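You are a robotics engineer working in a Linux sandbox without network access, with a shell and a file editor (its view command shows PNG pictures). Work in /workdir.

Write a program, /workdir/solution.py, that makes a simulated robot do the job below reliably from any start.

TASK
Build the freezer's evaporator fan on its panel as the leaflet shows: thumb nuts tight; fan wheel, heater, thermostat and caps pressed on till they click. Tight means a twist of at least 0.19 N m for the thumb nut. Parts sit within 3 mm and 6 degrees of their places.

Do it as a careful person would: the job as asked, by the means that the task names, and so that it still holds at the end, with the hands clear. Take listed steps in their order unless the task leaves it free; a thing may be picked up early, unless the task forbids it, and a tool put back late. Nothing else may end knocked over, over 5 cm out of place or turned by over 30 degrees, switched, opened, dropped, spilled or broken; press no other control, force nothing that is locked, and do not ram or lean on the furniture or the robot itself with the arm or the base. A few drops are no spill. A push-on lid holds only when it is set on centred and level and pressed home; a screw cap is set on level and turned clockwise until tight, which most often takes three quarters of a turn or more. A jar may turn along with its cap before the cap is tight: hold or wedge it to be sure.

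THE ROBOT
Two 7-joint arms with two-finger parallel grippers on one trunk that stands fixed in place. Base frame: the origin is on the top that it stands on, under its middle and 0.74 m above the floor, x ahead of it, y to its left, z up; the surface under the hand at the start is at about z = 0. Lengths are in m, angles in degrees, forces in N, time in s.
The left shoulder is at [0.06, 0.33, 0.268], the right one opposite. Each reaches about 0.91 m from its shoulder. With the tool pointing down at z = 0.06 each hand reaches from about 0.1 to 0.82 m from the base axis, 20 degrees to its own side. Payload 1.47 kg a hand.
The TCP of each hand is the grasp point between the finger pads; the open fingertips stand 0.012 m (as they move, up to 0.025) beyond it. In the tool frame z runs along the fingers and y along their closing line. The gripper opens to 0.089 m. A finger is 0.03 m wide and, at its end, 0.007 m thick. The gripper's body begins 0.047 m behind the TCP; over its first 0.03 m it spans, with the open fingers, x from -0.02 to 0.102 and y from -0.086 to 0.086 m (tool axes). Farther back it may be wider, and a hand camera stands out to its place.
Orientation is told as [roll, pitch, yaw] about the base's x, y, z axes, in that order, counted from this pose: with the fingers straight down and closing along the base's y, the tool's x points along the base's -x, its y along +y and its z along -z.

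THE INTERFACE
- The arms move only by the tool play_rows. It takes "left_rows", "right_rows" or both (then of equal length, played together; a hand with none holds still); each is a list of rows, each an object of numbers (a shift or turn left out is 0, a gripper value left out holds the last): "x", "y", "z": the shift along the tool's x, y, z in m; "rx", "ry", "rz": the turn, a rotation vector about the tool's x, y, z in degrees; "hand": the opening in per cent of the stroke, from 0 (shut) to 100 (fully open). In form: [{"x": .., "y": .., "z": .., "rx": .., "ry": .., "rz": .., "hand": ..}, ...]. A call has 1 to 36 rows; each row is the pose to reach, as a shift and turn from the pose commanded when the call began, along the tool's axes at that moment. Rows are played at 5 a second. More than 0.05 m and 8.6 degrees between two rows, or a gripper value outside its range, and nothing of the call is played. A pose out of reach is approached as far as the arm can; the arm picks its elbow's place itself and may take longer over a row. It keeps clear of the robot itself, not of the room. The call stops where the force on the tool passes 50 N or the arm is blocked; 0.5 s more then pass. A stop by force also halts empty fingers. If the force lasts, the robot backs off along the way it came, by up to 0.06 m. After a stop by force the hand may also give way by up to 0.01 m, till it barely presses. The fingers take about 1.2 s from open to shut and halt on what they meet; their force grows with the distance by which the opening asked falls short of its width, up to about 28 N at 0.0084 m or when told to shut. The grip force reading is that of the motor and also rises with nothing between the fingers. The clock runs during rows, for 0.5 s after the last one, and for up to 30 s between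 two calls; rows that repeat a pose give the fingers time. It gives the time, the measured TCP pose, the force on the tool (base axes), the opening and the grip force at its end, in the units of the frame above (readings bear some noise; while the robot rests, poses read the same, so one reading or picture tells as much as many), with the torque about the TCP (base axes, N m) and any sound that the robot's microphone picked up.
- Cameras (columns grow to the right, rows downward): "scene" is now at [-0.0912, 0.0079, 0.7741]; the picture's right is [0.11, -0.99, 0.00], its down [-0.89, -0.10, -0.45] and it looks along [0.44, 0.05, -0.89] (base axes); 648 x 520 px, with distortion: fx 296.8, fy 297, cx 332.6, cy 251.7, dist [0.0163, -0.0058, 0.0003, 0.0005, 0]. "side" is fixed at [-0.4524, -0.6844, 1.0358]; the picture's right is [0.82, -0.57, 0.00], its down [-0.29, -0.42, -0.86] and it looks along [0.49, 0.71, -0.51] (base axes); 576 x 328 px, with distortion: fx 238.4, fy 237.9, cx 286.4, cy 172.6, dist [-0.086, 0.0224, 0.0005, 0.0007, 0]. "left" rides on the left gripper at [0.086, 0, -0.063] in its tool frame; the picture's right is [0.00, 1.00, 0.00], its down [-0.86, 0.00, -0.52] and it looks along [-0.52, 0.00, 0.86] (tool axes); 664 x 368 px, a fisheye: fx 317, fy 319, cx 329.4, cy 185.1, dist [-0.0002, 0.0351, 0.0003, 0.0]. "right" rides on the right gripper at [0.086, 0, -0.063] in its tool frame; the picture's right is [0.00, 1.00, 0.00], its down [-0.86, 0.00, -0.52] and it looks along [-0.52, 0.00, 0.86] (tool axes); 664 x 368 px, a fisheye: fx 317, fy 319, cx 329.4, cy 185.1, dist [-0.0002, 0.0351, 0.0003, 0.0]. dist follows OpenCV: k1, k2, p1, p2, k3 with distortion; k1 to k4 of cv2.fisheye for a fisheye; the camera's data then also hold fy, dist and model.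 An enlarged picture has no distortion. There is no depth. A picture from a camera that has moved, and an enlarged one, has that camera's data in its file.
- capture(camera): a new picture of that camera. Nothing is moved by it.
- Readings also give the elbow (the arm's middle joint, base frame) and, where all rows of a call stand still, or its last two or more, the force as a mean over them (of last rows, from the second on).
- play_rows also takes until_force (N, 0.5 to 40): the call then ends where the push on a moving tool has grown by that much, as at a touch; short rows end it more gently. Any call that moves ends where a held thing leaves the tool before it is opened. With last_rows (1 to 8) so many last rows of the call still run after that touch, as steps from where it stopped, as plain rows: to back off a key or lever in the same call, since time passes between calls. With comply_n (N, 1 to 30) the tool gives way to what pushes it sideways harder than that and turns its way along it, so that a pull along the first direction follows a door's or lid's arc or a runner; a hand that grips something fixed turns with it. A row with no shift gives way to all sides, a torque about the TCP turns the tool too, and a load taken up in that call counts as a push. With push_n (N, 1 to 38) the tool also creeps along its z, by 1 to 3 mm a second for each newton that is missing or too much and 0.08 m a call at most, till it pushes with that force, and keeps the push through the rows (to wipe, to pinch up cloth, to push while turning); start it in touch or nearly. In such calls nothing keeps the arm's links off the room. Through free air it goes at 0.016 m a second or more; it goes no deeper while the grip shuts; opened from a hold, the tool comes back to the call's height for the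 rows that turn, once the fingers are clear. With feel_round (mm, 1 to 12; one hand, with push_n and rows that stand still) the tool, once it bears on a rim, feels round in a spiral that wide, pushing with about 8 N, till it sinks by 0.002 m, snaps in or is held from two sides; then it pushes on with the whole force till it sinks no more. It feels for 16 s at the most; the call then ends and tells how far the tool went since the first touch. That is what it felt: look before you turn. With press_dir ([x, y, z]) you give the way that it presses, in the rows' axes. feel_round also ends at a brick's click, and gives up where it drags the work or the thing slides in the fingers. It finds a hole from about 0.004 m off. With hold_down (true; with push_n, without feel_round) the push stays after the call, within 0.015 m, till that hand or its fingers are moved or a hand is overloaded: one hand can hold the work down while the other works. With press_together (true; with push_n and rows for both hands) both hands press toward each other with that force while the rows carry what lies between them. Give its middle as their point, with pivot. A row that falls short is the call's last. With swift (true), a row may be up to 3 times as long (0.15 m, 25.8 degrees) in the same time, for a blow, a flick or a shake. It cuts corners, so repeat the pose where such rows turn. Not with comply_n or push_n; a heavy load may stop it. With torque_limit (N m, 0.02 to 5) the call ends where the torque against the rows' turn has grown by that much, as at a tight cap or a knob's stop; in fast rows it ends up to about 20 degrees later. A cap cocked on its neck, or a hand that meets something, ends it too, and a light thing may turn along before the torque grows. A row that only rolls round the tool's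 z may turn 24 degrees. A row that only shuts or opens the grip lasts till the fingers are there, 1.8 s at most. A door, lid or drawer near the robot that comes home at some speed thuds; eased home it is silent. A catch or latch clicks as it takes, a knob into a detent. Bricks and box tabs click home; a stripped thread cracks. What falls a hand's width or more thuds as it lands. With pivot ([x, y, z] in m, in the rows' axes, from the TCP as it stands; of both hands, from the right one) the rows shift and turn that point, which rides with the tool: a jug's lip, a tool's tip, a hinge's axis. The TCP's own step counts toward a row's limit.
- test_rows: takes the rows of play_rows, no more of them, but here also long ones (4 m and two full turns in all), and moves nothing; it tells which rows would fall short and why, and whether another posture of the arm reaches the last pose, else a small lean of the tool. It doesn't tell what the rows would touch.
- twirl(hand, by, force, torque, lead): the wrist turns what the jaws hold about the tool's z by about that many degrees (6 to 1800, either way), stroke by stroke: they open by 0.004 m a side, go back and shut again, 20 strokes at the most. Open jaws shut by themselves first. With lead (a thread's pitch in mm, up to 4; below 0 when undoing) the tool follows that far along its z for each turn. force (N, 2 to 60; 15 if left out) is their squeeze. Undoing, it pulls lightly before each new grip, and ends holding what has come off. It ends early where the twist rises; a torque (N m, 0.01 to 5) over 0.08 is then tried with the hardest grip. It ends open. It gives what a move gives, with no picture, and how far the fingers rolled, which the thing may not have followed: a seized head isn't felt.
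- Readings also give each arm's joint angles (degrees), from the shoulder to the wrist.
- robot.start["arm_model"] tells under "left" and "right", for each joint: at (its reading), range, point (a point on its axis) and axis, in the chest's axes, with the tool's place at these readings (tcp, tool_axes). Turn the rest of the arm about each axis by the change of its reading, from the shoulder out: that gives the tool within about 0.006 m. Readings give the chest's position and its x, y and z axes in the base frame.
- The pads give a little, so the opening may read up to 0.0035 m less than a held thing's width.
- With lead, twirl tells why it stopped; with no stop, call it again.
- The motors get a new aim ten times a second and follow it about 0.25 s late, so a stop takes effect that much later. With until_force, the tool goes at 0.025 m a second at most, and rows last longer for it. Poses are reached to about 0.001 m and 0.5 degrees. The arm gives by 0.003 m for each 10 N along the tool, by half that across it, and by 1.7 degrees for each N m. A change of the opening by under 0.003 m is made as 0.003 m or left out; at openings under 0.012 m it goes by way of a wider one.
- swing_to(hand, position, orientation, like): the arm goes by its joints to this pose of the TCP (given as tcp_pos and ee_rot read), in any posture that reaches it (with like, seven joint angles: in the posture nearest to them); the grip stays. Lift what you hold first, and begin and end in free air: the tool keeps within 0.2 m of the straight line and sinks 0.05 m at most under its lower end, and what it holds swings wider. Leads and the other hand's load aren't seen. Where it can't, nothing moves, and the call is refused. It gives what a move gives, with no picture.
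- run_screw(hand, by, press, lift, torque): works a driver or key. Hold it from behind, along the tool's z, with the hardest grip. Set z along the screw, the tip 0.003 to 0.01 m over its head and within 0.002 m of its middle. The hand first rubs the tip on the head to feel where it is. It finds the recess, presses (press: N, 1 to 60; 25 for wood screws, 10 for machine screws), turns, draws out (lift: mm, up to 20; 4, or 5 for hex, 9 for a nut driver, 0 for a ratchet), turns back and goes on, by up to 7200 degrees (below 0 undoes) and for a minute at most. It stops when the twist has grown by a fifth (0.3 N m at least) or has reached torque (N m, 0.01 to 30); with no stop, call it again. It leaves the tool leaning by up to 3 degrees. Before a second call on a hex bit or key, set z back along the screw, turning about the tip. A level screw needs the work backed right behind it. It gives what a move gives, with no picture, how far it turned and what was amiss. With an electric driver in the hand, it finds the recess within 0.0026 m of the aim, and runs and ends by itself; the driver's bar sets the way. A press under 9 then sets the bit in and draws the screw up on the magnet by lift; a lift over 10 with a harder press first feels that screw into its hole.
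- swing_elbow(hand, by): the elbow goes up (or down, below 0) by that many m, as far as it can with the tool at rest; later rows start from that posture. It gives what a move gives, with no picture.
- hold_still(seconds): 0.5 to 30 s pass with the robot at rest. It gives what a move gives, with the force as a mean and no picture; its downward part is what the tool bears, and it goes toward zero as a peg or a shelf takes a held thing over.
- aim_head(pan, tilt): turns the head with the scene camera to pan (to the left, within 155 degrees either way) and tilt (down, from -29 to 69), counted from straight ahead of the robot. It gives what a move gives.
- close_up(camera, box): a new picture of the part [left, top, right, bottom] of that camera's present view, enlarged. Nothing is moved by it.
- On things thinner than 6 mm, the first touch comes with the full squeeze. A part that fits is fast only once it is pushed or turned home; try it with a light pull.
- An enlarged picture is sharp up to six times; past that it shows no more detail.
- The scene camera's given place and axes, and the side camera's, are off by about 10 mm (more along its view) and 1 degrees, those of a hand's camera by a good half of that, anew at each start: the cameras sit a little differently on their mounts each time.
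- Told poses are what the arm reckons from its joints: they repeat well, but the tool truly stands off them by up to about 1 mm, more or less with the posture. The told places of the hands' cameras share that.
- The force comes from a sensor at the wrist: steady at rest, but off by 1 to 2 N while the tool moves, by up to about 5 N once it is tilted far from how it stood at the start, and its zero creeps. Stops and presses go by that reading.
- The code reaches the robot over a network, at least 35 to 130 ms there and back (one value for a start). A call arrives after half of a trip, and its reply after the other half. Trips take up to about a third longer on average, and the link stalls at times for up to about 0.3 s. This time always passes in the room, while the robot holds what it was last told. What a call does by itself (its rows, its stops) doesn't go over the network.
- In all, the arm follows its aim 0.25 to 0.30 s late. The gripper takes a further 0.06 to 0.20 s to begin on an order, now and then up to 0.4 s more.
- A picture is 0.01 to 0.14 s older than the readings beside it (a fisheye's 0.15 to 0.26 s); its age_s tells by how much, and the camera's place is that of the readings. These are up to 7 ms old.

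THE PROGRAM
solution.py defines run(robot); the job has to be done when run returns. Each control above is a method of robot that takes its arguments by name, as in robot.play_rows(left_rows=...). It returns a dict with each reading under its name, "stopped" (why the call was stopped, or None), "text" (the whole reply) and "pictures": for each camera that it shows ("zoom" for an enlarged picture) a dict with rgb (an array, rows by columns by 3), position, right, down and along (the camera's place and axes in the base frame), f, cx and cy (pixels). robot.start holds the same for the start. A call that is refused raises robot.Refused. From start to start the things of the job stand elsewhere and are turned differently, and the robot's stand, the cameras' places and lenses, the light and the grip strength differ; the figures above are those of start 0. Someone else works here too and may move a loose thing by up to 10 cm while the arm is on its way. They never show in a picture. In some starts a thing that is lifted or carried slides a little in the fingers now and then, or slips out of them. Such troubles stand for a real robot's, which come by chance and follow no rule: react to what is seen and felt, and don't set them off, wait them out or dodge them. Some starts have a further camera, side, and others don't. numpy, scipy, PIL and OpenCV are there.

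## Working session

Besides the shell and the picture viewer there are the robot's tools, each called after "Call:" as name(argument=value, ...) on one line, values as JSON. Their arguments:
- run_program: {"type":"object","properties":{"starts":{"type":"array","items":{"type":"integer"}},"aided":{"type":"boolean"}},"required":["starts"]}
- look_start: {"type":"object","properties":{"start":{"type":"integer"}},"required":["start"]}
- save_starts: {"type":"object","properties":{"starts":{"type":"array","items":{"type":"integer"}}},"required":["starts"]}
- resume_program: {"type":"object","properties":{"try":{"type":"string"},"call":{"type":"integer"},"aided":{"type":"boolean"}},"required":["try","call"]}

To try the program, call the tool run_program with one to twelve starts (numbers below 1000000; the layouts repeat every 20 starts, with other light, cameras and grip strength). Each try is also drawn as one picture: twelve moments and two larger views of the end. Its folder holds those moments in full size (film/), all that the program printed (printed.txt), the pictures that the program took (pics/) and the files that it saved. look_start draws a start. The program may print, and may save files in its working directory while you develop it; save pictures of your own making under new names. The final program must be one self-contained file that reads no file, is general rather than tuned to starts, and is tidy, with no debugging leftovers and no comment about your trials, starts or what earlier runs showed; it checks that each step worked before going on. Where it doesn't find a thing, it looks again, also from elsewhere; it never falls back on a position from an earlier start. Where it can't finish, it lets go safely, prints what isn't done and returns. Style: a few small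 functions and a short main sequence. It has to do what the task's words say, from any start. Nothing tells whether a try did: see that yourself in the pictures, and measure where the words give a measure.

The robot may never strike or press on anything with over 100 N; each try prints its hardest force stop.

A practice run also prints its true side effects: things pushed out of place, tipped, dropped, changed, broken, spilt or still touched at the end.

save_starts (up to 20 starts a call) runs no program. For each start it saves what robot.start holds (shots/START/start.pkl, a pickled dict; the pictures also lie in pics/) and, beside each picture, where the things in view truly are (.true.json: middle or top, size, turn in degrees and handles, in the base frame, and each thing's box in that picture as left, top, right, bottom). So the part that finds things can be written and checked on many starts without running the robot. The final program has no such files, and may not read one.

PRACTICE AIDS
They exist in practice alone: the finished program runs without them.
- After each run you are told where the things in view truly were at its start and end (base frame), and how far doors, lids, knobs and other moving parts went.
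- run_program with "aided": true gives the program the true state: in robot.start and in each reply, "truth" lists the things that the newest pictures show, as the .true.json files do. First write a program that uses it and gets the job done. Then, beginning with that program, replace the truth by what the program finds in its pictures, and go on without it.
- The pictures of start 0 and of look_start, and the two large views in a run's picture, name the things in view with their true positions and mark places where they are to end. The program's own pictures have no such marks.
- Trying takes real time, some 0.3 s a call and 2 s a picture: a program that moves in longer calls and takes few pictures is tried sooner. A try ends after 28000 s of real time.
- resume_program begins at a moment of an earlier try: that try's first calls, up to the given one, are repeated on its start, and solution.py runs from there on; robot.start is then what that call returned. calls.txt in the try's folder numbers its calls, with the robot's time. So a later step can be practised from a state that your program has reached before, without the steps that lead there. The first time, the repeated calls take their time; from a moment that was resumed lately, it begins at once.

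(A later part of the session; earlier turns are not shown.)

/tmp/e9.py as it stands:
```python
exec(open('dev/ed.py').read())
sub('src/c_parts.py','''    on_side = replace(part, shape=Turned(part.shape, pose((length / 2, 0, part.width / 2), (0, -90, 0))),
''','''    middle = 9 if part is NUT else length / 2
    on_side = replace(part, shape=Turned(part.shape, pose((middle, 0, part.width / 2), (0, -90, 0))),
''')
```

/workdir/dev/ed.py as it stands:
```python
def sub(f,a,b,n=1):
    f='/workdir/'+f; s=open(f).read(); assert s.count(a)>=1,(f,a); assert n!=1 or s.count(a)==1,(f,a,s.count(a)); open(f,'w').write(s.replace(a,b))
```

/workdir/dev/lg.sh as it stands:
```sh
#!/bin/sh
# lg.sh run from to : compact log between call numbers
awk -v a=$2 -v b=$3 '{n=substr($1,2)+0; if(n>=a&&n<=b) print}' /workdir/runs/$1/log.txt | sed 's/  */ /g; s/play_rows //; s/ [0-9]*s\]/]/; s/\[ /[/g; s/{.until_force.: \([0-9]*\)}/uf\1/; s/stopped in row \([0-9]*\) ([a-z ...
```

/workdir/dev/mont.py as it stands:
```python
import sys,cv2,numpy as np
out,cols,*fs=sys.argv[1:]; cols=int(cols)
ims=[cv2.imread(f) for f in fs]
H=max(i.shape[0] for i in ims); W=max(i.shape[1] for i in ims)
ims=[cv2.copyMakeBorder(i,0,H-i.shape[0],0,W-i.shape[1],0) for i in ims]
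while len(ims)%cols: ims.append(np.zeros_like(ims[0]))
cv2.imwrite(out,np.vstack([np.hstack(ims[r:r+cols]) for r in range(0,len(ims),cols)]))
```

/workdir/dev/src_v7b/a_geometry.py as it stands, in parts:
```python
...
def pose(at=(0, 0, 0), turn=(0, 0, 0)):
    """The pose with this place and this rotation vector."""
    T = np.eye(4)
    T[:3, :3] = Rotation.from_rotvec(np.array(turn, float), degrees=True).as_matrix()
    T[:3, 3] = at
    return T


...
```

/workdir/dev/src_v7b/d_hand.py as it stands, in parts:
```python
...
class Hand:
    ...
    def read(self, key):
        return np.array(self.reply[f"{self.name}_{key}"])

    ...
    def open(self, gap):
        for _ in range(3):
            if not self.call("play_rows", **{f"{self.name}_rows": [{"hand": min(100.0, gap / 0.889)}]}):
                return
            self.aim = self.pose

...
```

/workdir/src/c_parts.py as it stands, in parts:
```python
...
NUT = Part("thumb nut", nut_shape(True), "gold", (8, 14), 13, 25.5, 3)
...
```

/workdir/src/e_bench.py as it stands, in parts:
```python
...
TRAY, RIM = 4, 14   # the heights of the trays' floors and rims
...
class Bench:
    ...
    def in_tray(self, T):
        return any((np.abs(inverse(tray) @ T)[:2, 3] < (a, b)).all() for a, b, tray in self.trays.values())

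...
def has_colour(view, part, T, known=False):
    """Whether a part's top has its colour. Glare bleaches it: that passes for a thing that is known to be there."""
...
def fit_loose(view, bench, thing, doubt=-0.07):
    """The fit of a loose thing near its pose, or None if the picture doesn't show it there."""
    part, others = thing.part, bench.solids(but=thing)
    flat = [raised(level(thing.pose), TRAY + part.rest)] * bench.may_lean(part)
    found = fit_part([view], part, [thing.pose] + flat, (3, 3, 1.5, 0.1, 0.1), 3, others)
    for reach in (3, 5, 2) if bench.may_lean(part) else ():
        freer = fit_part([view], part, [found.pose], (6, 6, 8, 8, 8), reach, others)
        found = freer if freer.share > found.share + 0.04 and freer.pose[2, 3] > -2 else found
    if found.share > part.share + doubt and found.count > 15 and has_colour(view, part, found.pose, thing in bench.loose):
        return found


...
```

```bash
cd /workdir; for a in "2 129 134" "2 152 162" "7 82 88" "8 40 50" "8 69 75" "13 83 89" "5 191 198"; do set -- $a; echo "--- $a"; sh dev/lg.sh 039_start$1 $2 $3 150 | grep -v "fit thumb nut~* 0.[0-3]" | grep -v "^\[[0-9]*\] \[" ; done
```

```text
--- 2 129 134
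[129] swing_to [300.8 421.8 244.7] [0.0, -0.1, -105.0] F [0.1, -0.3, -0.2] gap 31.9 [-21 -45 0 151 0 74 54]
[130] CROWD 24
[134] fit thumb nut 0.88/278 [300.66 420.69 -0.91 0. -0.01 -0. ] d [0.23 -0.8 -1.18 0. -0.01 -0. ]
[134] fit thumb nut 0.89/277 [300.76 420.72 -0.84 0.01 -0.06 0. ] d [-1.17 -3.77 -4.84 0.01 -0.06 0. ]
[134] SEEN thumb nut lean 0 period 0 0.89@[301. 421. -1.]
[134] fit thumb nut~ 0.91/448 [300.79 421.27 3.88 -0.01 0.02 0. ] d [0.36 -0.22 -0.12 -0.01 0.02 0. ]
[134] SEEN thumb nut lean -30 period 0 0.91@[301. 421. 4.]
[134] PRINT thumb nut the part lies otherwise than it seemed
--- 2 152 162
[152] SEEN thumb nut lean -20 period 360 0.53@[299. 446. 4.]
[152] PRINT EXP thumb nut 0 [(-20, 360, [299.0, 446.0, 4.0], 0)]
[153] swing_to [293.1 446.8 244.7] [0.2, 0.1, 154.5] F [-0.1, -0.2, 0.0] gap 35.2 [-26 -44 0 150 0 73 -52]
[154] CROWD 29
[158] PRINT thumb nut: the part is not where it was
[160] SEEN thumb nut lean -20 period 360 0.51@[305. 444. 4.]
[161] swing_to [330.2 329.8 244.6] [0.1, -0.1, 89.6] F [-0.1, -0.1, 0.2] gap 23.1 [0 -42 0 149 0 72 -90]
[162] SEEN thumb nut lean 0 period 0 0.96@[312. 385. 4.]
--- 7 82 88
[82] swing_to [260.9 441.1 245.1] [0.2, -0.1, -90.0] F [0.2, 0.2, 0.2] gap 35.3 [34 -29 -44 134 159 -70 -88]
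[83] CROWD 4
[87] fit thumb nut 0.85/282 [260.39 445.65 -0.37 -0.03 -0.03 -0. ] d [0.01 -1.51 -2.48 -0.03 -0.03 -0. ]
[87] fit thumb nut 0.85/282 [260.39 445.66 -0.36 -0.03 -0.03 -0. ] d [0.01 -3. -4.36 -0.03 -0.03 -0. ]
[87] SEEN thumb nut lean 0 period 0 0.85@[260. 446. -0.]
[87] fit thumb nut~ 0.92/434 [260.41 445.88 3.95 -0.02 0.04 0. ] d [0.03 0.22 -0.05 -0.02 0.04 0. ]
[87] SEEN thumb nut lean -30 period 0 0.92@[260. 446. 4.]
[87] PRINT thumb nut the part lies otherwise than it seemed
--- 8 40 50
[40] SEEN thumb nut lean 0 period 0 0.83@[335. 464. 4.]
[40] SEEN thumb nut lean -30 period 0 0.71@[334. 464. 4.]
[40] PRINT EXP thumb nut 0 [(0, 0, [335.0, 464.0, 4.0], 0)]
[40] ===== 6 thumb nut
[41] swing_to [335. 463.8 244.7] [-0.1, 0.0, -105.0] F [0.2, 0.1, -0.2] gap 35.3 [-26 -34 0 144 0 69 49]
[42] CROWD 3
[43] PRINT thumb nut things no longer lie as they did
[44] SEEN thumb nut lean 0 period 0 0.78@[334. 465. 4.]
[44] SEEN thumb nut lean -30 period 0 0.68@[334. 464. 4.]
[45] swing_to [333.7 464.7 244.7] [-0.1, 0.0, -105.1] F [-0.1, -0.1, -0.1] gap 35.3 [-26 -34 0 144 0 69 49]
[46] CROWD 3
[50] fit thumb nut 0.84/276 [333.84 462.79 -0.7 -0.04 0.01 0. ] d [-0.1 -1.72 -4.33 -0.04 0.01 0. ]
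[50] fit thumb nut 0.84/276 [333.85 462.8 -0.7 -0.04 0. 0. ] d [-1.6 -3.22 -4.7 -0.04 0. 0. ]
[50] SEEN thumb nut lean 0 period 0 0.84@[334. 463. -1.]
[50] fit thumb nut~ 0.41/324 [336.56 468.66 2.03 0.01 0. -115.28] d [-0.39 -1.86 -1.97 0.01 -0. -1.17]
[50] fit thumb nut~ 0.93/427 [333.86 462.84 3.37 -0.07 -0. -0. ] d [-0.08 -0.17 -0.63 -0.07 -0. -0. ]
[50] SEEN thumb nut lean -30 period 0 0.93@[334. 463. 3.]
[50] PRINT thumb nut the part lies otherwise than it seemed
--- 8 69 75
[69] swing_to [335.9 460.7 245.1] [0.1, 0.1, -105.0] F [0.1, 0.2, 0.0] gap 35.7 [-26 -34 0 144 0 69 49] stops so far: 1
[70] CROWD 2
[74] fit thumb nut 0.86/277 [334.33 460.33 -0.59 -0.01 0.03 0. ] d [-0.53 -1.38 -4.08 -0.01 0.03 0. ]
[74] fit thumb nut 0.86/277 [334.33 460.34 -0.59 -0.01 0.03 0. ] d [-0.53 -2.88 -4.59 -0.01 0.03 0. ]
[74] SEEN thumb nut lean 0 period 0 0.86@[334. 460. -1.]
[74] fit thumb nut~ 0.90/427 [334.58 460.95 4.29 -0.03 -0.03 -0. ] d [-0.29 -0.76 0.29 -0.03 -0.03 -0. ]
[74] SEEN thumb nut lean -30 period 0 0.90@[335. 461. 4.]
[74] PRINT thumb nut the part lies otherwise than it seemed
--- 13 83 89
[83] swing_to [312.8 389.8 244.6] [-0.1, 0.0, 164.9] F [0.5, -0.1, 0.2] gap 35.6 [-13 -44 0 151 0 73 -28]
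[84] CROWD 8
[88] fit thumb nut 0.85/246 [311.52 390.09 -0.93 0.02 -0. 0. ] d [-1.68 0.2 -4.72 0.02 -0. 0. ]
[88] fit thumb nut 0.85/246 [311.52 390.09 -0.92 0.02 -0.01 0. ] d [-3.17 0.2 -4.92 0.02 -0.01 0. ]
[88] SEEN thumb nut lean 0 period 0 0.85@[312. 390. -1.]
[88] fit thumb nut~ 0.90/392 [311.96 389.96 3.66 -0.01 0.02 0. ] d [0.27 0.07 -0.34 -0.01 0.02 0. ]
[88] SEEN thumb nut lean -30 period 0 0.90@[312. 390. 4.]
[88] PRINT thumb nut the part lies otherwise than it seemed
--- 5 191 198
[191] SEEN thumb nut lean -20 period 360 0.60@[301. 340. 4.] 0.67@[301. 340. 3.]
[191] PRINT EXP thumb nut 1 [(-20, 360, [301.0, 340.0, 3.0], 0)]
[192] swing_to [300.5 335.6 244.7] [0.0, -20.1, 80.1] F [0.6, 0.3, 0.2] gap 30.9 [-13 -55 24 156 0 74 -98]
[193] CROWD 0
[197] fit thumb nut~ 0.84/308 [301.43 341.86 1.66 0.01 -0.02 79.1 ] d [0.14 2.1 -1.07 0.03 -0.01 -0.05]
[197] fit thumb nut~ 0.90/457 [301.3 341.28 2.08 -0.03 -0.02 -100.59] d [0.01 3.02 -1.92 -0.03 0.01 0.59]
[197] fit thumb nut~ 0.83/308 [301.42 341.82 1.69 0.02 -0.03 79.13] d [0.13 3.56 -2.31 0.03 -0.01 0.31]
[197] SEEN thumb nut lean -20 period 360 0.90@[301. 341. 2.] 0.83@[301. 342. 2.]
[197] PRINT thumb nut: the part lies otherwise than it seemed
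[198] PRINT EXP thumb nut 2 [(-20, 360, [301.0, 341.0, 2.0], 0)]
```

```bash
cd /workdir; sh dev/lg.sh 039_start2 153 158 150 | cut -c1-150 | head -40; python3 dev/mont.py viz/a.png 3 runs/039_start2/v0152.jpg runs/039_start2/v0155.jpg runs/039_start2/v0158.jpg
```

```text
[153] swing_to [293.1 446.8 244.7] [0.2, 0.1, 154.5] F [-0.1, -0.2, 0.0] gap 35.2 [-26 -44 0 150 0 73 -52]
[154] CROWD 29
[156] [293.1 446.6 244.7] [0.1, 0.1, 154.1] F [-0.1, -0.4, 0.3] gap 23.1 
[157] [292.2 446.1 70.7] [0.0, 0.0, 155.2] F [0.1, -0.3, 0.3] gap 23.1 
[158] fit thumb nut~ 0.32/303 [297.76 446.83 4.09 0.02 0.01 -114.73] d [-0.79 0.65 0.29 0.02 -0.01 0.14]
[158] fit thumb nut 0.32/275 [303.67 440.64 2.43 -0.01 0.01 0. ] d [-0.88 0.46 -1.57 -0.01 0.01 0. ]
[158] fit thumb nut 0.25/130 [276.9 469.28 3.85 0.01 -0. -0. ] d [-0.65 -0.9 -0.15 0.01 -0. -0. ]
[158] fit thumb nut 0.20/172 [274.88 461.47 4.14 0.01 -0. 0. ] d [-1.17 0.29 0.14 0.01 -0. 0. ]
[158] fit thumb nut 0.16/160 [265.51 446.22 3.31 0.01 -0. 0. ] d [-1.54 0.04 -0.69 0.01 -0. 0. ]
[158] fit thumb nut~ 0.30/288 [303.02 443.99 2.18 0. -0. 66.95] d [-1.54 0.81 -1.82 0. -0. 2.24]
[158] fit thumb nut~ 0.28/319 [305.64 440.58 5. -0. -0. 157.67] d [1.08 -2.6 1. -0. -0. 2.97]
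[158] fit thumb nut~ 0.29/440 [303.29 444.3 2.42 0.02 0.02 -112.07] d [-1.26 1.12 -1.58 0.02 -0.01 3.22]
[158] fit thumb nut~ 0.28/452 [305.61 440.69 6.4 -0. -0.01 -17.67] d [1.06 -2.49 2.4 -0. -0.01 7.63]
[158] PRINT thumb nut: the part is not where it was
```

View /workdir/viz/a.png

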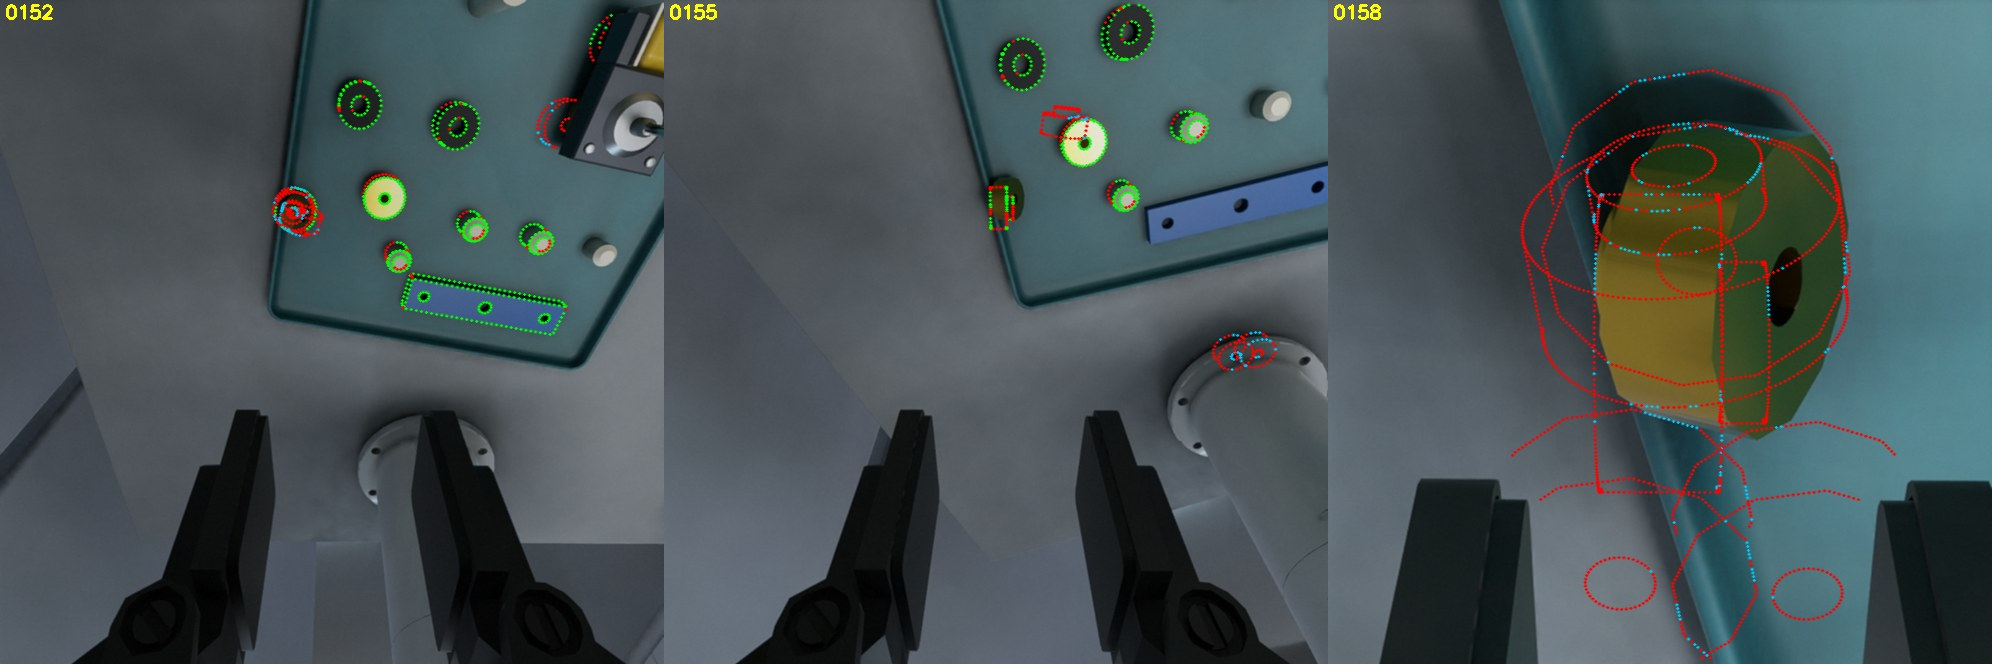

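```bash
cd /workdir; python3 - <<'E'
exec(open('dev/ed.py').read())
sub('src/e_bench.py','''    if found.share > part.share + doubt and found.count > 15 and has_colour(view, part, found.pose, thing in bench.loose):
        return found
''','''    sunk = part is NUT and found.pose[2, 3] < TRAY * bench.in_tray(found.pose) - 3   # as one on its head seems to be
    if found.share > part.share + doubt and found.count > 15 and not sunk and has_colour(view, part, found.pose, thing in bench.loose):
        return found
''')
E
grep -h "fit thumb nut 0.[6-9]" runs/03[46]_start*/log.txt | sed 's/.*\/[0-9]* \[//; s/\].*//' | awk '$3<10{print $3}' | sort -n | awk '{a[NR]=$1}END{print NR,a[1],a[2],a[3],a[int(NR/2)],a[NR]}'; rm -rf dev/src_v8; cp -r src dev/src_v8; sh dev/mk.sh dev/e9.py
```

```text
65 2.11 2.27 2.82 3.52 4.28
```

Call:
run_program(starts=[60,61,62,63,64,65,66,67,68,69,70,71])

```text
start 60: the program ran to its end; ended at 1474 s after 763 calls; force stops 0; side effects: none; picture: runs/040_start60/film.png
truly, at the start (base frame, m): fan panel middle [0.262, 0.03, 0.073], turned 167.0 degrees; motor bush middle [0.341, 0.46, 0.011], turned -89.0 degrees; motor bush middle [0.343, 0.402, 0.011], turned -89.0 degrees; fan motor middle [0.379, 0.318, 0.053], turned -89.0 degrees; long spacer middle [0.401, 0.463, 0.032], turned -89.0 degrees; long spacer middle [0.403, 0.408, 0.032], turned -89.0 degrees; motor strap middle [0.234, 0.339, 0.009], turned -89.0 degrees; fan guard middle [0.426, -0.24, 0.012], turned -90.0 degrees; red grommet middle [0.41, -0.338, 0.01], turned 13.0 degrees; red grommet middle [0.311, -0.341, 0.01], turned -90.0 degrees; red grommet middle [0.238, -0.292, 0.01], turned 40.0 degrees; red grommet middle [0.249, -0.36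, 0.01], turned 146.0 degrees; thumb nut middle [0.283, 0.455, 0.011], turned -89.0 degrees; thumb nut middle [0.227, 0.454, 0.011], turned -89.0 degrees; evaporator fan wheel middle [0.27, -0.214, 0.019], turned -90.0 degrees; push cap middle [0.288, 0.37, 0.014], turned -89.0 degrees
truly, at the end (base frame, m): fan panel middle [0.262, 0.03, 0.073], turned 167.0 degrees; motor bush middle [0.317, 0.018, 0.061], turned 149.0 degrees; motor bush middle [0.316, 0.018, 0.019], turned -171.0 degrees; fan motor middle [0.313, 0.005, 0.063], turned 167.0 degrees; long spacer middle [0.271, 0.029, 0.04], turned 161.0 degrees; long spacer middle [0.36, 0.007, 0.04], turned -102.0 degrees; motor strap middle [0.316, 0.017, 0.073], turned 167.0 degrees; fan guard middle [0.315, 0.018, 0.136], turned -103.0 degrees; red grommet middle [0.239, -0.03, 0.122], turned -3.0 degrees; thumb nut middle [0.36, 0.007, 0.084], turned 154.0 degrees; thumb nut middle [0.271, 0.028, 0.084], turned 51.0 degrees; evaporator fan wheel middle [0.316, 0.019, 0.108], turned -103.0 degrees; push cap middle [0.363, -0.059, 0.142], turned 169.0 degrees; push cap middle [0.268, 0.095, 0.142], turned -171.0 degrees; push cap middle [0.239, -0.03, 0.142], turned -122.0 degrees; push cap middle [0.393, 0.065, 0.142], turned 127.0 degrees
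[582] guard: the part slipped out of the fingers
[762] The fan is built.

start 61: the program ran to its end; ended at 1454 s after 758 calls; force stops 0; side effects: none; picture: runs/040_start61/film.png
truly, at the start (base frame, m): fan panel middle [0.266, 0.055, 0.073], turned 13.0 degrees; motor bush middle [0.375, 0.446, 0.011], turned -90.0 degrees; motor bush middle [0.375, 0.388, 0.011], turned -90.0 degrees; fan motor middle [0.41, 0.303, 0.053], turned -90.0 degrees; long spacer middle [0.435, 0.449, 0.032], turned -90.0 degrees; long spacer middle [0.435, 0.394, 0.032], turned -90.0 degrees; motor strap middle [0.266, 0.327, 0.009], turned -90.0 degrees; fan guard middle [0.426, -0.24, 0.012], turned -90.0 degrees; red grommet middle [0.31, -0.384, 0.01], turned 134.0 degrees; red grommet middle [0.334, -0.336, 0.01], turned 144.0 degrees; red grommet middle [0.259, -0.298, 0.01], turned -132.0 degrees; red grommet middle [0.307, -0.3, 0.01], turned -101.0 degrees; thumb nut middle [0.317, 0.443, 0.011], turned -90.0 degrees; thumb nut middle [0.261, 0.442, 0.011], turned -90.0 degrees; evaporator fan wheel middle [0.27, -0.214, 0.019], turned -90.0 degrees; push cap middle [0.32, 0.358, 0.014], turned -90.0 degrees
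truly, at the end (base frame, m): fan panel middle [0.266, 0.055, 0.073], turned 13.0 degrees; motor bush middle [0.212, 0.041, 0.061], turned 179.0 degrees; motor bush middle [0.212, 0.042, 0.019], turned 83.0 degrees; fan motor middle [0.209, 0.055, 0.063], turned 13.0 degrees; long spacer middle [0.257, 0.053, 0.04], turned 163.0 degrees; long spacer middle [0.167, 0.032, 0.04], turned 119.0 degrees; motor strap middle [0.213, 0.043, 0.073], turned 13.0 degrees; fan guard middle [0.213, 0.042, 0.136], turned 13.0 degrees; red grommet middle [0.26, 0.12, 0.122], turned -73.0 degrees; red grommet middle [0.289, -0.005, 0.122], turned 106.0 degrees; red grommet middle [0.165, -0.034, 0.122], turned -179.0 degrees; red grommet middle [0.135, 0.091, 0.122], turned 76.0 degrees; thumb nut middle [0.257, 0.053, 0.084], turned 173.0 degrees; thumb nut middle [0.167, 0.032, 0.084], turned -100.0 degrees; evaporator fan wheel middle [0.212, 0.042, 0.108], turned 14.0 degrees; push cap middle [0.135, 0.09, 0.142], turned 53.0 degrees
[218] strap: the part sits askew
[398] thermostat: the part is not where it was
[757] The fan is built.

start 62: the program ran to its end; ended at 1490 s after 756 calls; force stops 0; side effects: none; picture: runs/040_start62/film.png
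truly, at the start (base frame, m): fan panel middle [0.232, 0.028, 0.073], turned -170.0 degrees; motor bush middle [0.363, 0.401, 0.011], turned -101.0 degrees; motor bush middle [0.352, 0.344, 0.011], turned -101.0 degrees; fan motor middle [0.37, 0.255, 0.053], turned -101.0 degrees; long spacer middle [0.423, 0.392, 0.032], turned -101.0 degrees; long spacer middle [0.412, 0.338, 0.032], turned -101.0 degrees; motor strap middle [0.233, 0.306, 0.009], turned -101.0 degrees; fan guard middle [0.426, -0.24, 0.012], turned -90.0 degrees; red grommet middle [0.294, -0.334, 0.01], turned -153.0 degrees; red grommet middle [0.319, -0.397, 0.01], turned -119.0 degrees; red grommet middle [0.374, -0.338, 0.01], turned -23.0 degrees; red grommet middle [0.279, -0.389, 0.01], turned -7.0 degrees; thumb nut middle [0.306, 0.409, 0.011], turned -101.0 degrees; thumb nut middle [0.251, 0.42, 0.011], turned -101.0 degrees; evaporator fan wheel middle [0.27, -0.214, 0.019], turned -90.0 degrees; push cap middle [0.293, 0.325, 0.014], turned -101.0 degrees
truly, at the end (base frame, m): fan panel middle [0.232, 0.028, 0.073], turned -170.0 degrees; motor bush middle [0.287, 0.039, 0.061], turned 170.0 degrees; motor bush middle [0.287, 0.039, 0.019], turned -111.0 degrees; fan motor middle [0.289, 0.025, 0.063], turned -170.0 degrees; long spacer middle [0.241, 0.03, 0.04], turned -171.0 degrees; long spacer middle [0.331, 0.046, 0.04], turned -160.0 degrees; motor strap middle [0.286, 0.038, 0.073], turned -170.0 degrees; fan guard middle [0.286, 0.038, 0.136], turned -80.0 degrees; red grommet middle [0.235, -0.037, 0.122], turned -52.0 degrees; red grommet middle [0.361, -0.013, 0.122], turned 26.0 degrees; thumb nut middle [0.332, 0.046, 0.084], turned 172.0 degrees; thumb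 nut middle [0.241, 0.03, 0.084], turned 76.0 degrees; evaporator fan wheel middle [0.287, 0.039, 0.108], turned -79.0 degrees; push cap middle [0.361, -0.013, 0.142], turned -171.0 degrees; push cap middle [0.212, 0.09, 0.142], turned -79.0 degrees; push cap middle [0.235, -0.036, 0.142], turned 81.0 degrees
[755] The fan is built.

start 63: the program ran to its end; ended at 1596 s after 805 calls; force stops 0; side effects: none; picture: runs/040_start63/film.png
truly, at the start (base frame, m): fan panel middle [0.294, 0.031, 0.073], turned -87.0 degrees; motor bush middle [0.312, 0.434, 0.011], turned -81.0 degrees; motor bush middle [0.321, 0.377, 0.011], turned -81.0 degrees; fan motor middle [0.367, 0.298, 0.053], turned -81.0 degrees; long spacer middle [0.371, 0.445, 0.032], turned -81.0 degrees; long spacer middle [0.379, 0.391, 0.032], turned -81.0 degrees; motor strap middle [0.221, 0.301, 0.009], turned -81.0 degrees; fan guard middle [0.376, -0.24, 0.012], turned -90.0 degrees; red grommet middle [0.251, -0.379, 0.01], turned -62.0 degrees; red grommet middle [0.238, -0.332, 0.01], turned -115.0 degrees; red grommet middle [0.221, -0.298, 0.01], turned -90.0 degrees; red grommet middle [0.184, -0.296, 0.01], turned 157.0 degrees; thumb nut middle [0.255, 0.422, 0.011], turned -81.0 degrees; thumb nut middle [0.2, 0.414, 0.011], turned -81.0 degrees; evaporator fan wheel middle [0.22, -0.214, 0.019], turned -90.0 degrees; push cap middle [0.271, 0.339, 0.014], turned -81.0 degrees
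truly, at the end (base frame, m): fan panel middle [0.294, 0.032, 0.073], turned -86.0 degrees; motor bush middle [0.291, 0.087, 0.061], turned 122.0 degrees; motor bush middle [0.291, 0.087, 0.019], turned -29.0 degrees; fan motor middle [0.305, 0.088, 0.063], turned -87.0 degrees; long spacer middle [0.293, 0.04, 0.04], turned -138.0 degrees; long spacer middle [0.287, 0.132, 0.04], turned -108.0 degrees; motor strap middle [0.291, 0.086, 0.073], turned 93.0 degrees; fan guard middle [0.291, 0.087, 0.136], turned 4.0 degrees; red grommet middle [0.231, 0.019, 0.122], turned 166.0 degrees; red grommet middle [0.359, 0.027, 0.122], turned 152.0 degrees; thumb nut middle [0.288, 0.132, 0.084], turned -147.0 degrees; thumb nut middle [0.293, 0.041, 0.084], turned 47.0 degrees; evaporator fan wheel middle [0.291, 0.087, 0.108], turned 93.0 degrees; push cap middle [0.35, 0.154, 0.142], turned -169.0 degrees; push cap middle [0.231, 0.019, 0.142], turned 40.0 degrees; push cap middle [0.358, 0.027, 0.142], turned 163.0 degrees
[234] thumb nut: the part slipped out of the fingers
[804] The fan is built.

start 64: the program ran to its end; ended at 1520 s after 787 calls; force stops 0; side effects: none; picture: runs/040_start64/film.png
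truly, at the start (base frame, m): fan panel middle [0.384, 0.032, 0.073], turned -78.0 degrees; motor bush middle [0.325, 0.436, 0.011], turned -90.0 degrees; motor bush middle [0.325, 0.378, 0.011], turned -90.0 degrees; fan motor middle [0.359, 0.294, 0.053], turned -90.0 degrees; long spacer middle [0.385, 0.439, 0.032], turned -90.0 degrees; long spacer middle [0.385, 0.384, 0.032], turned -90.0 degrees; motor strap middle [0.215, 0.318, 0.009], turned -90.0 degrees; fan guard middle [0.426, -0.24, 0.012], turned -90.0 degrees; red grommet middle [0.308, -0.38, 0.01], turned 131.0 degrees; red grommet middle [0.396, -0.347, 0.01], turned 144.0 degrees; red grommet middle [0.238, -0.317, 0.01], turned 81.0 degrees; red grommet middle [0.271, -0.341, 0.01], turned -90.0 degrees; thumb nut middle [0.267, 0.433, 0.011], turned -90.0 degrees; thumb nut middle [0.211, 0.433, 0.011], turned -90.0 degrees; evaporator fan wheel middle [0.27, -0.214, 0.019], turned -90.0 degrees; push cap middle [0.27, 0.348, 0.014], turned -90.0 degrees
truly, at the end (base frame, m): fan panel middle [0.383, 0.032, 0.073], turned -79.0 degrees; motor bush middle [0.373, 0.087, 0.061], turned 121.0 degrees; motor bush middle [0.373, 0.086, 0.019], turned -59.0 degrees; fan motor middle [0.387, 0.089, 0.063], turned -80.0 degrees; long spacer middle [0.381, 0.041, 0.04], turned -79.0 degrees; long spacer middle [0.364, 0.131, 0.04], turned -138.0 degrees; motor strap middle [0.373, 0.086, 0.073], turned 101.0 degrees; fan guard middle [0.373, 0.085, 0.136], turned 11.0 degrees; red grommet middle [0.323, 0.011, 0.122], turned -169.0 degrees; red grommet middle [0.297, 0.136, 0.122], turned -86.0 degrees; red grommet middle [0.447, 0.037, 0.122], turned -85.0 degrees; red grommet middle [0.423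, 0.162, 0.122], turned 179.0 degrees; thumb nut middle [0.363, 0.131, 0.084], turned -164.0 degrees; thumb nut middle [0.381, 0.041, 0.084], turned -3.0 degrees; evaporator fan wheel middle [0.373, 0.087, 0.108], turned -79.0 degrees; push cap middle [0.448, 0.036, 0.142], turned 152.0 degrees
[666] cap: the part is not where it was
[786] The fan is built.

start 65: the program ran to its end; ended at 1495 s after 771 calls; force stops 0; side effects: none; picture: runs/040_start65/film.png
truly, at the start (base frame, m): fan panel middle [0.356, 0.07, 0.073], turned -176.0 degrees; motor bush middle [0.343, 0.432, 0.011], turned -84.0 degrees; motor bush middle [0.349, 0.374, 0.011], turned -84.0 degrees; fan motor middle [0.391, 0.293, 0.053], turned -84.0 degrees; long spacer middle [0.403, 0.44, 0.032], turned -84.0 degrees; long spacer middle [0.408, 0.385, 0.032], turned -84.0 degrees; motor strap middle [0.245, 0.304, 0.009], turned -84.0 degrees; fan guard middle [0.426, -0.24, 0.012], turned -90.0 degrees; red grommet middle [0.277, -0.288, 0.01], turned 59.0 degrees; red grommet middle [0.237, -0.339, 0.01], turned 177.0 degrees; red grommet middle [0.368, -0.345, 0.01], turned 121.0 degrees; red grommet middle [0.271, -0.341, 0.01], turned -90.0 degrees; thumb nut middle [0.286, 0.423, 0.011], turned -84.0 degrees; thumb nut middle [0.23, 0.418, 0.011], turned -84.0 degrees; evaporator fan wheel middle [0.27, -0.214, 0.019], turned -90.0 degrees; push cap middle [0.297, 0.339, 0.014], turned -84.0 degrees
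truly, at the end (base frame, m): fan panel middle [0.356, 0.07, 0.073], turned -176.0 degrees; motor bush middle [0.411, 0.074, 0.061], turned 170.0 degrees; motor bush middle [0.411, 0.074, 0.019], turned -100.0 degrees; fan motor middle [0.413, 0.06, 0.063], turned -176.0 degrees; long spacer middle [0.366, 0.071, 0.04], turned 173.0 degrees; long spacer middle [0.457, 0.077, 0.04], turned -180.0 degrees; motor strap middle [0.411, 0.073, 0.073], turned -176.0 degrees; fan guard middle [0.411, 0.074, 0.136], turned -86.0 degrees; red grommet middle [0.352, 0.006, 0.122], turned 141.0 degrees; red grommet middle [0.48, 0.014, 0.122], turned 140.0 degrees; thumb nut middle [0.457, 0.077, 0.084], turned 116.0 degrees; thumb nut middle [0.365, 0.07, 0.084], turned -50.0 degrees; evaporator fan wheel middle [0.412, 0.074, 0.108], turned -86.0 degrees; push cap middle [0.479, 0.014, 0.142], turned -70.0 degrees; push cap middle [0.343, 0.133, 0.142], turned 21.0 degrees; push cap middle [0.352, 0.005, 0.142], turned -95.0 degrees
[283] thumb nut: the part is not where it was
[770] The fan is built.

start 66: the program ran to its end; ended at 1424 s after 715 calls; force stops 0; side effects: none; picture: runs/040_start66/film.png
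truly, at the start (base frame, m): fan panel middle [0.326, 0.041, 0.073], turned 153.0 degrees; motor bush middle [0.384, 0.438, 0.011], turned -98.0 degrees; motor bush middle [0.376, 0.38, 0.011], turned -98.0 degrees; fan motor middle [0.397, 0.291, 0.053], turned -98.0 degrees; long spacer middle [0.444, 0.431, 0.032], turned -98.0 degrees; long spacer middle [0.436, 0.376, 0.032], turned -98.0 degrees; motor strap middle [0.258, 0.337, 0.009], turned -98.0 degrees; fan guard middle [0.424, -0.224, 0.012], turned -90.0 degrees; red grommet middle [0.347, -0.321, 0.01], turned 125.0 degrees; red grommet middle [0.314, -0.359, 0.01], turned -103.0 degrees; red grommet middle [0.326, -0.272, 0.01], turned -76.0 degrees; red grommet middle [0.398, -0.326, 0.01], turned 19.0 degrees; thumb nut middle [0.326, 0.443, 0.011], turned -98.0 degrees; thumb nut middle [0.271, 0.451, 0.011], turned -98.0 degrees; evaporator fan wheel middle [0.268, -0.197, 0.019], turned -90.0 degrees; push cap middle [0.317, 0.359, 0.014], turned -98.0 degrees
truly, at the end (base frame, m): fan panel middle [0.326, 0.041, 0.073], turned 153.0 degrees; motor bush middle [0.376, 0.017, 0.061], turned 134.0 degrees; motor bush middle [0.376, 0.016, 0.019], turned 163.0 degrees; fan motor middle [0.37, 0.004, 0.063], turned 153.0 degrees; long spacer middle [0.335, 0.037, 0.04], turned 144.0 degrees; long spacer middle [0.416, -0.006, 0.04], turned -127.0 degrees; motor strap middle [0.376, 0.015, 0.073], turned 152.0 degrees; fan guard middle [0.375, 0.016, 0.136], turned -117.0 degrees; red grommet middle [0.289, -0.011, 0.122], turned -142.0 degrees; red grommet middle [0.403, -0.071, 0.122], turned -84.0 degrees; red grommet middle [0.461, 0.043, 0.122], turned 71.0 degrees; thumb nut middle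 [0.334, 0.037, 0.084], turned 91.0 degrees; thumb nut middle [0.416, -0.006, 0.084], turned -134.0 degrees; evaporator fan wheel middle [0.376, 0.016, 0.108], turned -117.0 degrees; push cap middle [0.403, -0.071, 0.142], turned 134.0 degrees; push cap middle [0.348, 0.102, 0.142], turned -108.0 degrees
[714] The fan is built.

start 67: the program ran to its end; ended at 1631 s after 828 calls; force stops 0; side effects: none; picture: runs/040_start67/film.png
truly, at the start (base frame, m): fan panel middle [0.337, 0.034, 0.073], turned -169.0 degrees; motor bush middle [0.322, 0.446, 0.011], turned -83.0 degrees; motor bush middle [0.329, 0.388, 0.011], turned -83.0 degrees; fan motor middle [0.373, 0.308, 0.053], turned -83.0 degrees; long spacer middle [0.381, 0.455, 0.032], turned -83.0 degrees; long spacer middle [0.388, 0.4, 0.032], turned -83.0 degrees; motor strap middle [0.227, 0.315, 0.009], turned -83.0 degrees; fan guard middle [0.426, -0.24, 0.012], turned -90.0 degrees; red grommet middle [0.402, -0.336, 0.01], turned -91.0 degrees; red grommet middle [0.407, -0.139, 0.006], turned 94.0 degrees; red grommet middle [0.278, -0.397, 0.01], turned 128.0 degrees; red grommet middle [0.261, -0.305, 0.01], turned 8.0 degrees; thumb nut middle [0.265, 0.435, 0.011], turned -83.0 degrees; thumb nut middle [0.209, 0.429, 0.011], turned -83.0 degrees; evaporator fan wheel middle [0.27, -0.214, 0.019], turned -90.0 degrees; push cap middle [0.278, 0.351, 0.014], turned -83.0 degrees
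truly, at the end (base frame, m): fan panel middle [0.337, 0.035, 0.073], turned -169.0 degrees; motor bush middle [0.392, 0.046, 0.061], turned -178.0 degrees; motor bush middle [0.392, 0.046, 0.019], turned -113.0 degrees; fan motor middle [0.395, 0.032, 0.063], turned -169.0 degrees; long spacer middle [0.346, 0.036, 0.04], turned -177.0 degrees; long spacer middle [0.437, 0.054, 0.04], turned -132.0 degrees; motor strap middle [0.391, 0.045, 0.073], turned -169.0 degrees; fan guard middle [0.391, 0.045, 0.136], turned -79.0 degrees; red grommet middle [0.467, -0.005, 0.122], turned -111.0 degrees; red grommet middle [0.316, 0.095, 0.122], turned 115.0 degrees; red grommet middle [0.341, -0.03, 0.122], turned 163.0 degrees; thumb nut middle [0.436, 0.054, 0.084], turned 150.0 degrees; thumb nut middle [0.346, 0.036, 0.084], turned 139.0 degrees; evaporator fan wheel middle [0.392, 0.046, 0.108], turned -79.0 degrees; push cap middle [0.466, -0.005, 0.142], turned 109.0 degrees; push cap middle [0.316, 0.096, 0.142], turned -161.0 degrees
[130] motor: the part has shifted too far in the fingers
[319] thumb nut: the part slipped out of the fingers
[327] thumb nut: the part is not where it was
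[426] thermostat: things no longer lie as they did
[827] The fan is built.

start 68: the program ran to its end; ended at 1449 s after 743 calls; force stops 0; side effects: none; picture: runs/040_start68/film.png
truly, at the start (base frame, m): fan panel middle [0.368, 0.027, 0.073], turned -95.0 degrees; motor bush middle [0.387, 0.453, 0.011], turned -99.0 degrees; motor bush middle [0.379, 0.395, 0.011], turned -99.0 degrees; fan motor middle [0.4, 0.306, 0.053], turned -99.0 degrees; long spacer middle [0.447, 0.446, 0.032], turned -99.0 degrees; long spacer middle [0.439, 0.391, 0.032], turned -99.0 degrees; motor strap middle [0.261, 0.352, 0.009], turned -99.0 degrees; fan guard middle [0.426, -0.24, 0.012], turned -90.0 degrees; red grommet middle [0.286, -0.291, 0.01], turned -95.0 degrees; red grommet middle [0.283, -0.393, 0.01], turned -123.0 degrees; red grommet middle [0.248, -0.305, 0.01], turned -117.0 degrees; red grommet middle [0.271, -0.341, 0.01], turned -90.0 degrees; thumb nut middle [0.33, 0.458, 0.011], turned -99.0 degrees; thumb nut middle [0.274, 0.467, 0.011], turned -99.0 degrees; evaporator fan wheel middle [0.27, -0.214, 0.019], turned -90.0 degrees; push cap middle [0.32, 0.374, 0.014], turned -99.0 degrees
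truly, at the end (base frame, m): fan panel middle [0.368, 0.027, 0.073], turned -95.0 degrees; motor bush middle [0.374, 0.082, 0.061], turned 116.0 degrees; motor bush middle [0.374, 0.082, 0.019], turned -87.0 degrees; fan motor middle [0.388, 0.081, 0.063], turned -95.0 degrees; long spacer middle [0.369, 0.035, 0.04], turned -104.0 degrees; long spacer middle [0.378, 0.127, 0.04], turned -164.0 degrees; motor strap middle [0.374, 0.081, 0.073], turned 85.0 degrees; fan guard middle [0.373, 0.081, 0.136], turned -5.0 degrees; red grommet middle [0.431, 0.012, 0.122], turned -52.0 degrees; thumb nut middle [0.369, 0.036, 0.084], turned 66.0 degrees; thumb nut middle [0.378, 0.127, 0.084], turned -13.0 degrees; evaporator fan wheel middle [0.374, 0.082, 0.108], turned -95.0 degrees; push cap middle [0.443, 0.139, 0.142], turned -123.0 degrees; push cap middle [0.304, 0.024, 0.142], turned 95.0 degrees; push cap middle [0.431, 0.012, 0.142], turned 147.0 degrees; push cap middle [0.315, 0.151, 0.142], turned -84.0 degrees
[368] thermostat: the part slipped out of the fingers
[742] The fan is built.

start 69: the program ran to its end; ended at 1553 s after 810 calls; force stops 0; side effects: none; picture: runs/040_start69/film.png
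truly, at the start (base frame, m): fan panel middle [0.222, 0.06, 0.073], turned 169.0 degrees; motor bush middle [0.31, 0.442, 0.011], turned -84.0 degrees; motor bush middle [0.316, 0.385, 0.011], turned -84.0 degrees; fan motor middle [0.359, 0.304, 0.053], turned -84.0 degrees; long spacer middle [0.37, 0.451, 0.032], turned -84.0 degrees; long spacer middle [0.375, 0.396, 0.032], turned -84.0 degrees; motor strap middle [0.213, 0.314, 0.009], turned -84.0 degrees; fan guard middle [0.376, -0.24, 0.012], turned -90.0 degrees; red grommet middle [0.19, -0.302, 0.01], turned -2.0 degrees; red grommet middle [0.278, -0.323, 0.01], turned -4.0 degrees; red grommet middle [0.238, -0.296, 0.01], turned -113.0 degrees; red grommet middle [0.35, -0.34, 0.01], turned 17.0 degrees; thumb nut middle [0.253, 0.433, 0.011], turned -84.0 degrees; thumb nut middle [0.197, 0.428, 0.011], turned -84.0 degrees; evaporator fan wheel middle [0.22, -0.214, 0.019], turned -90.0 degrees; push cap middle [0.265, 0.349, 0.014], turned -84.0 degrees
truly, at the end (base frame, m): fan panel middle [0.222, 0.06, 0.073], turned 169.0 degrees; motor bush middle [0.277, 0.05, 0.061], turned -37.0 degrees; motor bush middle [0.276, 0.05, 0.019], turned -116.0 degrees; fan motor middle [0.274, 0.036, 0.063], turned 168.0 degrees; long spacer middle [0.231, 0.059, 0.04], turned 174.0 degrees; long spacer middle [0.322, 0.041, 0.04], turned -135.0 degrees; motor strap middle [0.277, 0.049, 0.073], turned 168.0 degrees; fan guard middle [0.276, 0.049, 0.136], turned -102.0 degrees; red grommet middle [0.201, 0.0, 0.122], turned 147.0 degrees; thumb nut middle [0.321, 0.04, 0.084], turned 131.0 degrees; thumb nut middle [0.231, 0.059, 0.084], turned 60.0 degrees; evaporator fan wheel middle [0.277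, 0.05, 0.108], turned 78.0 degrees; push cap middle [0.326, -0.026, 0.142], turned 105.0 degrees; push cap middle [0.226, 0.125, 0.142], turned -105.0 degrees; push cap middle [0.201, -0.001, 0.142], turned 65.0 degrees; push cap middle [0.352, 0.099, 0.142], turned 144.0 degrees
[155] bush: the fingers missed the part
[809] The fan is built.

start 70: the program ran to its end; ended at 1484 s after 767 calls; force stops 0; side effects: none; picture: runs/040_start70/film.png
truly, at the start (base frame, m): fan panel middle [0.335, 0.023, 0.073], turned -86.0 degrees; motor bush middle [0.367, 0.425, 0.011], turned -83.0 degrees; motor bush middle [0.374, 0.368, 0.011], turned -83.0 degrees; fan motor middle [0.419, 0.288, 0.053], turned -83.0 degrees; long spacer middle [0.426, 0.435, 0.032], turned -83.0 degrees; long spacer middle [0.433, 0.38, 0.032], turned -83.0 degrees; motor strap middle [0.273, 0.295, 0.009], turned -83.0 degrees; fan guard middle [0.426, -0.24, 0.012], turned -90.0 degrees; red grommet middle [0.305, -0.384, 0.01], turned -23.0 degrees; red grommet middle [0.408, -0.342, 0.01], turned 29.0 degrees; red grommet middle [0.234, -0.321, 0.01], turned -93.0 degrees; red grommet middle [0.356, -0.341, 0.01], turned -142.0 degrees; thumb nut middle [0.31, 0.415, 0.011], turned -83.0 degrees; thumb nut middle [0.254, 0.408, 0.011], turned -83.0 degrees; evaporator fan wheel middle [0.27, -0.214, 0.019], turned -90.0 degrees; push cap middle [0.323, 0.331, 0.014], turned -83.0 degrees
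truly, at the end (base frame, m): fan panel middle [0.335, 0.023, 0.073], turned -86.0 degrees; motor bush middle [0.332, 0.078, 0.061], turned 122.0 degrees; motor bush middle [0.331, 0.078, 0.019], turned -29.0 degrees; fan motor middle [0.346, 0.079, 0.063], turned -86.0 degrees; long spacer middle [0.335, 0.031, 0.04], turned -139.0 degrees; long spacer middle [0.327, 0.123, 0.04], turned -88.0 degrees; motor strap middle [0.33, 0.077, 0.073], turned 95.0 degrees; fan guard middle [0.331, 0.077, 0.136], turned 4.0 degrees; red grommet middle [0.399, 0.019, 0.122], turned -101.0 degrees; thumb nut middle [0.327, 0.123, 0.084], turned -151.0 degrees; thumb nut middle [0.334, 0.032, 0.084], turned -11.0 degrees; evaporator fan wheel middle [0.332, 0.078, 0.108], turned 4.0 degrees; push cap middle [0.39, 0.146, 0.142], turned 11.0 degrees; push cap middle [0.272, 0.009, 0.142], turned -138.0 degrees; push cap middle [0.4, 0.019, 0.142], turned 154.0 degrees; push cap middle [0.262, 0.137, 0.142], turned 162.0 degrees
[571] grommet: things no longer lie as they did
[766] The fan is built.

start 71: the program ran to its end; ended at 1468 s after 733 calls; force stops 0; side effects: none; picture: runs/040_start71/film.png
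truly, at the start (base frame, m): fan panel middle [0.24, 0.032, 0.073], turned -34.0 degrees; motor bush middle [0.318, 0.442, 0.011], turned -83.0 degrees; motor bush middle [0.325, 0.384, 0.011], turned -83.0 degrees; fan motor middle [0.369, 0.304, 0.053], turned -83.0 degrees; long spacer middle [0.377, 0.451, 0.032], turned -83.0 degrees; long spacer middle [0.384, 0.396, 0.032], turned -83.0 degrees; motor strap middle [0.223, 0.311, 0.009], turned -83.0 degrees; fan guard middle [0.426, -0.24, 0.012], turned -90.0 degrees; red grommet middle [0.311, -0.298, 0.01], turned -90.0 degrees; red grommet middle [0.422, -0.337, 0.01], turned 38.0 degrees; red grommet middle [0.259, -0.399, 0.01], turned -41.0 degrees; red grommet middle [0.251, -0.294, 0.01], turned 154.0 degrees; thumb nut middle [0.26, 0.432, 0.011], turned -83.0 degrees; thumb nut middle [0.205, 0.425, 0.011], turned -83.0 degrees; evaporator fan wheel middle [0.27, -0.214, 0.019], turned -90.0 degrees; push cap middle [0.274, 0.348, 0.014], turned -83.0 degrees
truly, at the end (base frame, m): fan panel middle [0.24, 0.032, 0.073], turned -34.0 degrees; motor bush middle [0.195, 0.063, 0.019], turned 135.0 degrees; motor bush middle [0.196, 0.063, 0.061], turned 162.0 degrees; fan motor middle [0.204, 0.075, 0.063], turned -34.0 degrees; long spacer middle [0.233, 0.037, 0.04], turned -177.0 degrees; long spacer middle [0.157, 0.088, 0.04], turned 154.0 degrees; motor strap middle [0.195, 0.062, 0.073], turned -34.0 degrees; fan guard middle [0.194, 0.062, 0.136], turned -34.0 degrees; red grommet middle [0.106, 0.045, 0.122], turned -176.0 degrees; red grommet middle [0.283, 0.081, 0.122], turned 87.0 degrees; red grommet middle [0.212, -0.026, 0.122], turned -59.0 degrees; thumb nut middle [0.156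, 0.088, 0.084], turned -77.0 degrees; thumb nut middle [0.233, 0.037, 0.084], turned -12.0 degrees; evaporator fan wheel middle [0.196, 0.063, 0.108], turned -34.0 degrees; push cap middle [0.177, 0.151, 0.142], turned -86.0 degrees; push cap middle [0.212, -0.026, 0.142], turned 74.0 degrees
[90] bush: the part is not where it was
[732] The fan is built.
```

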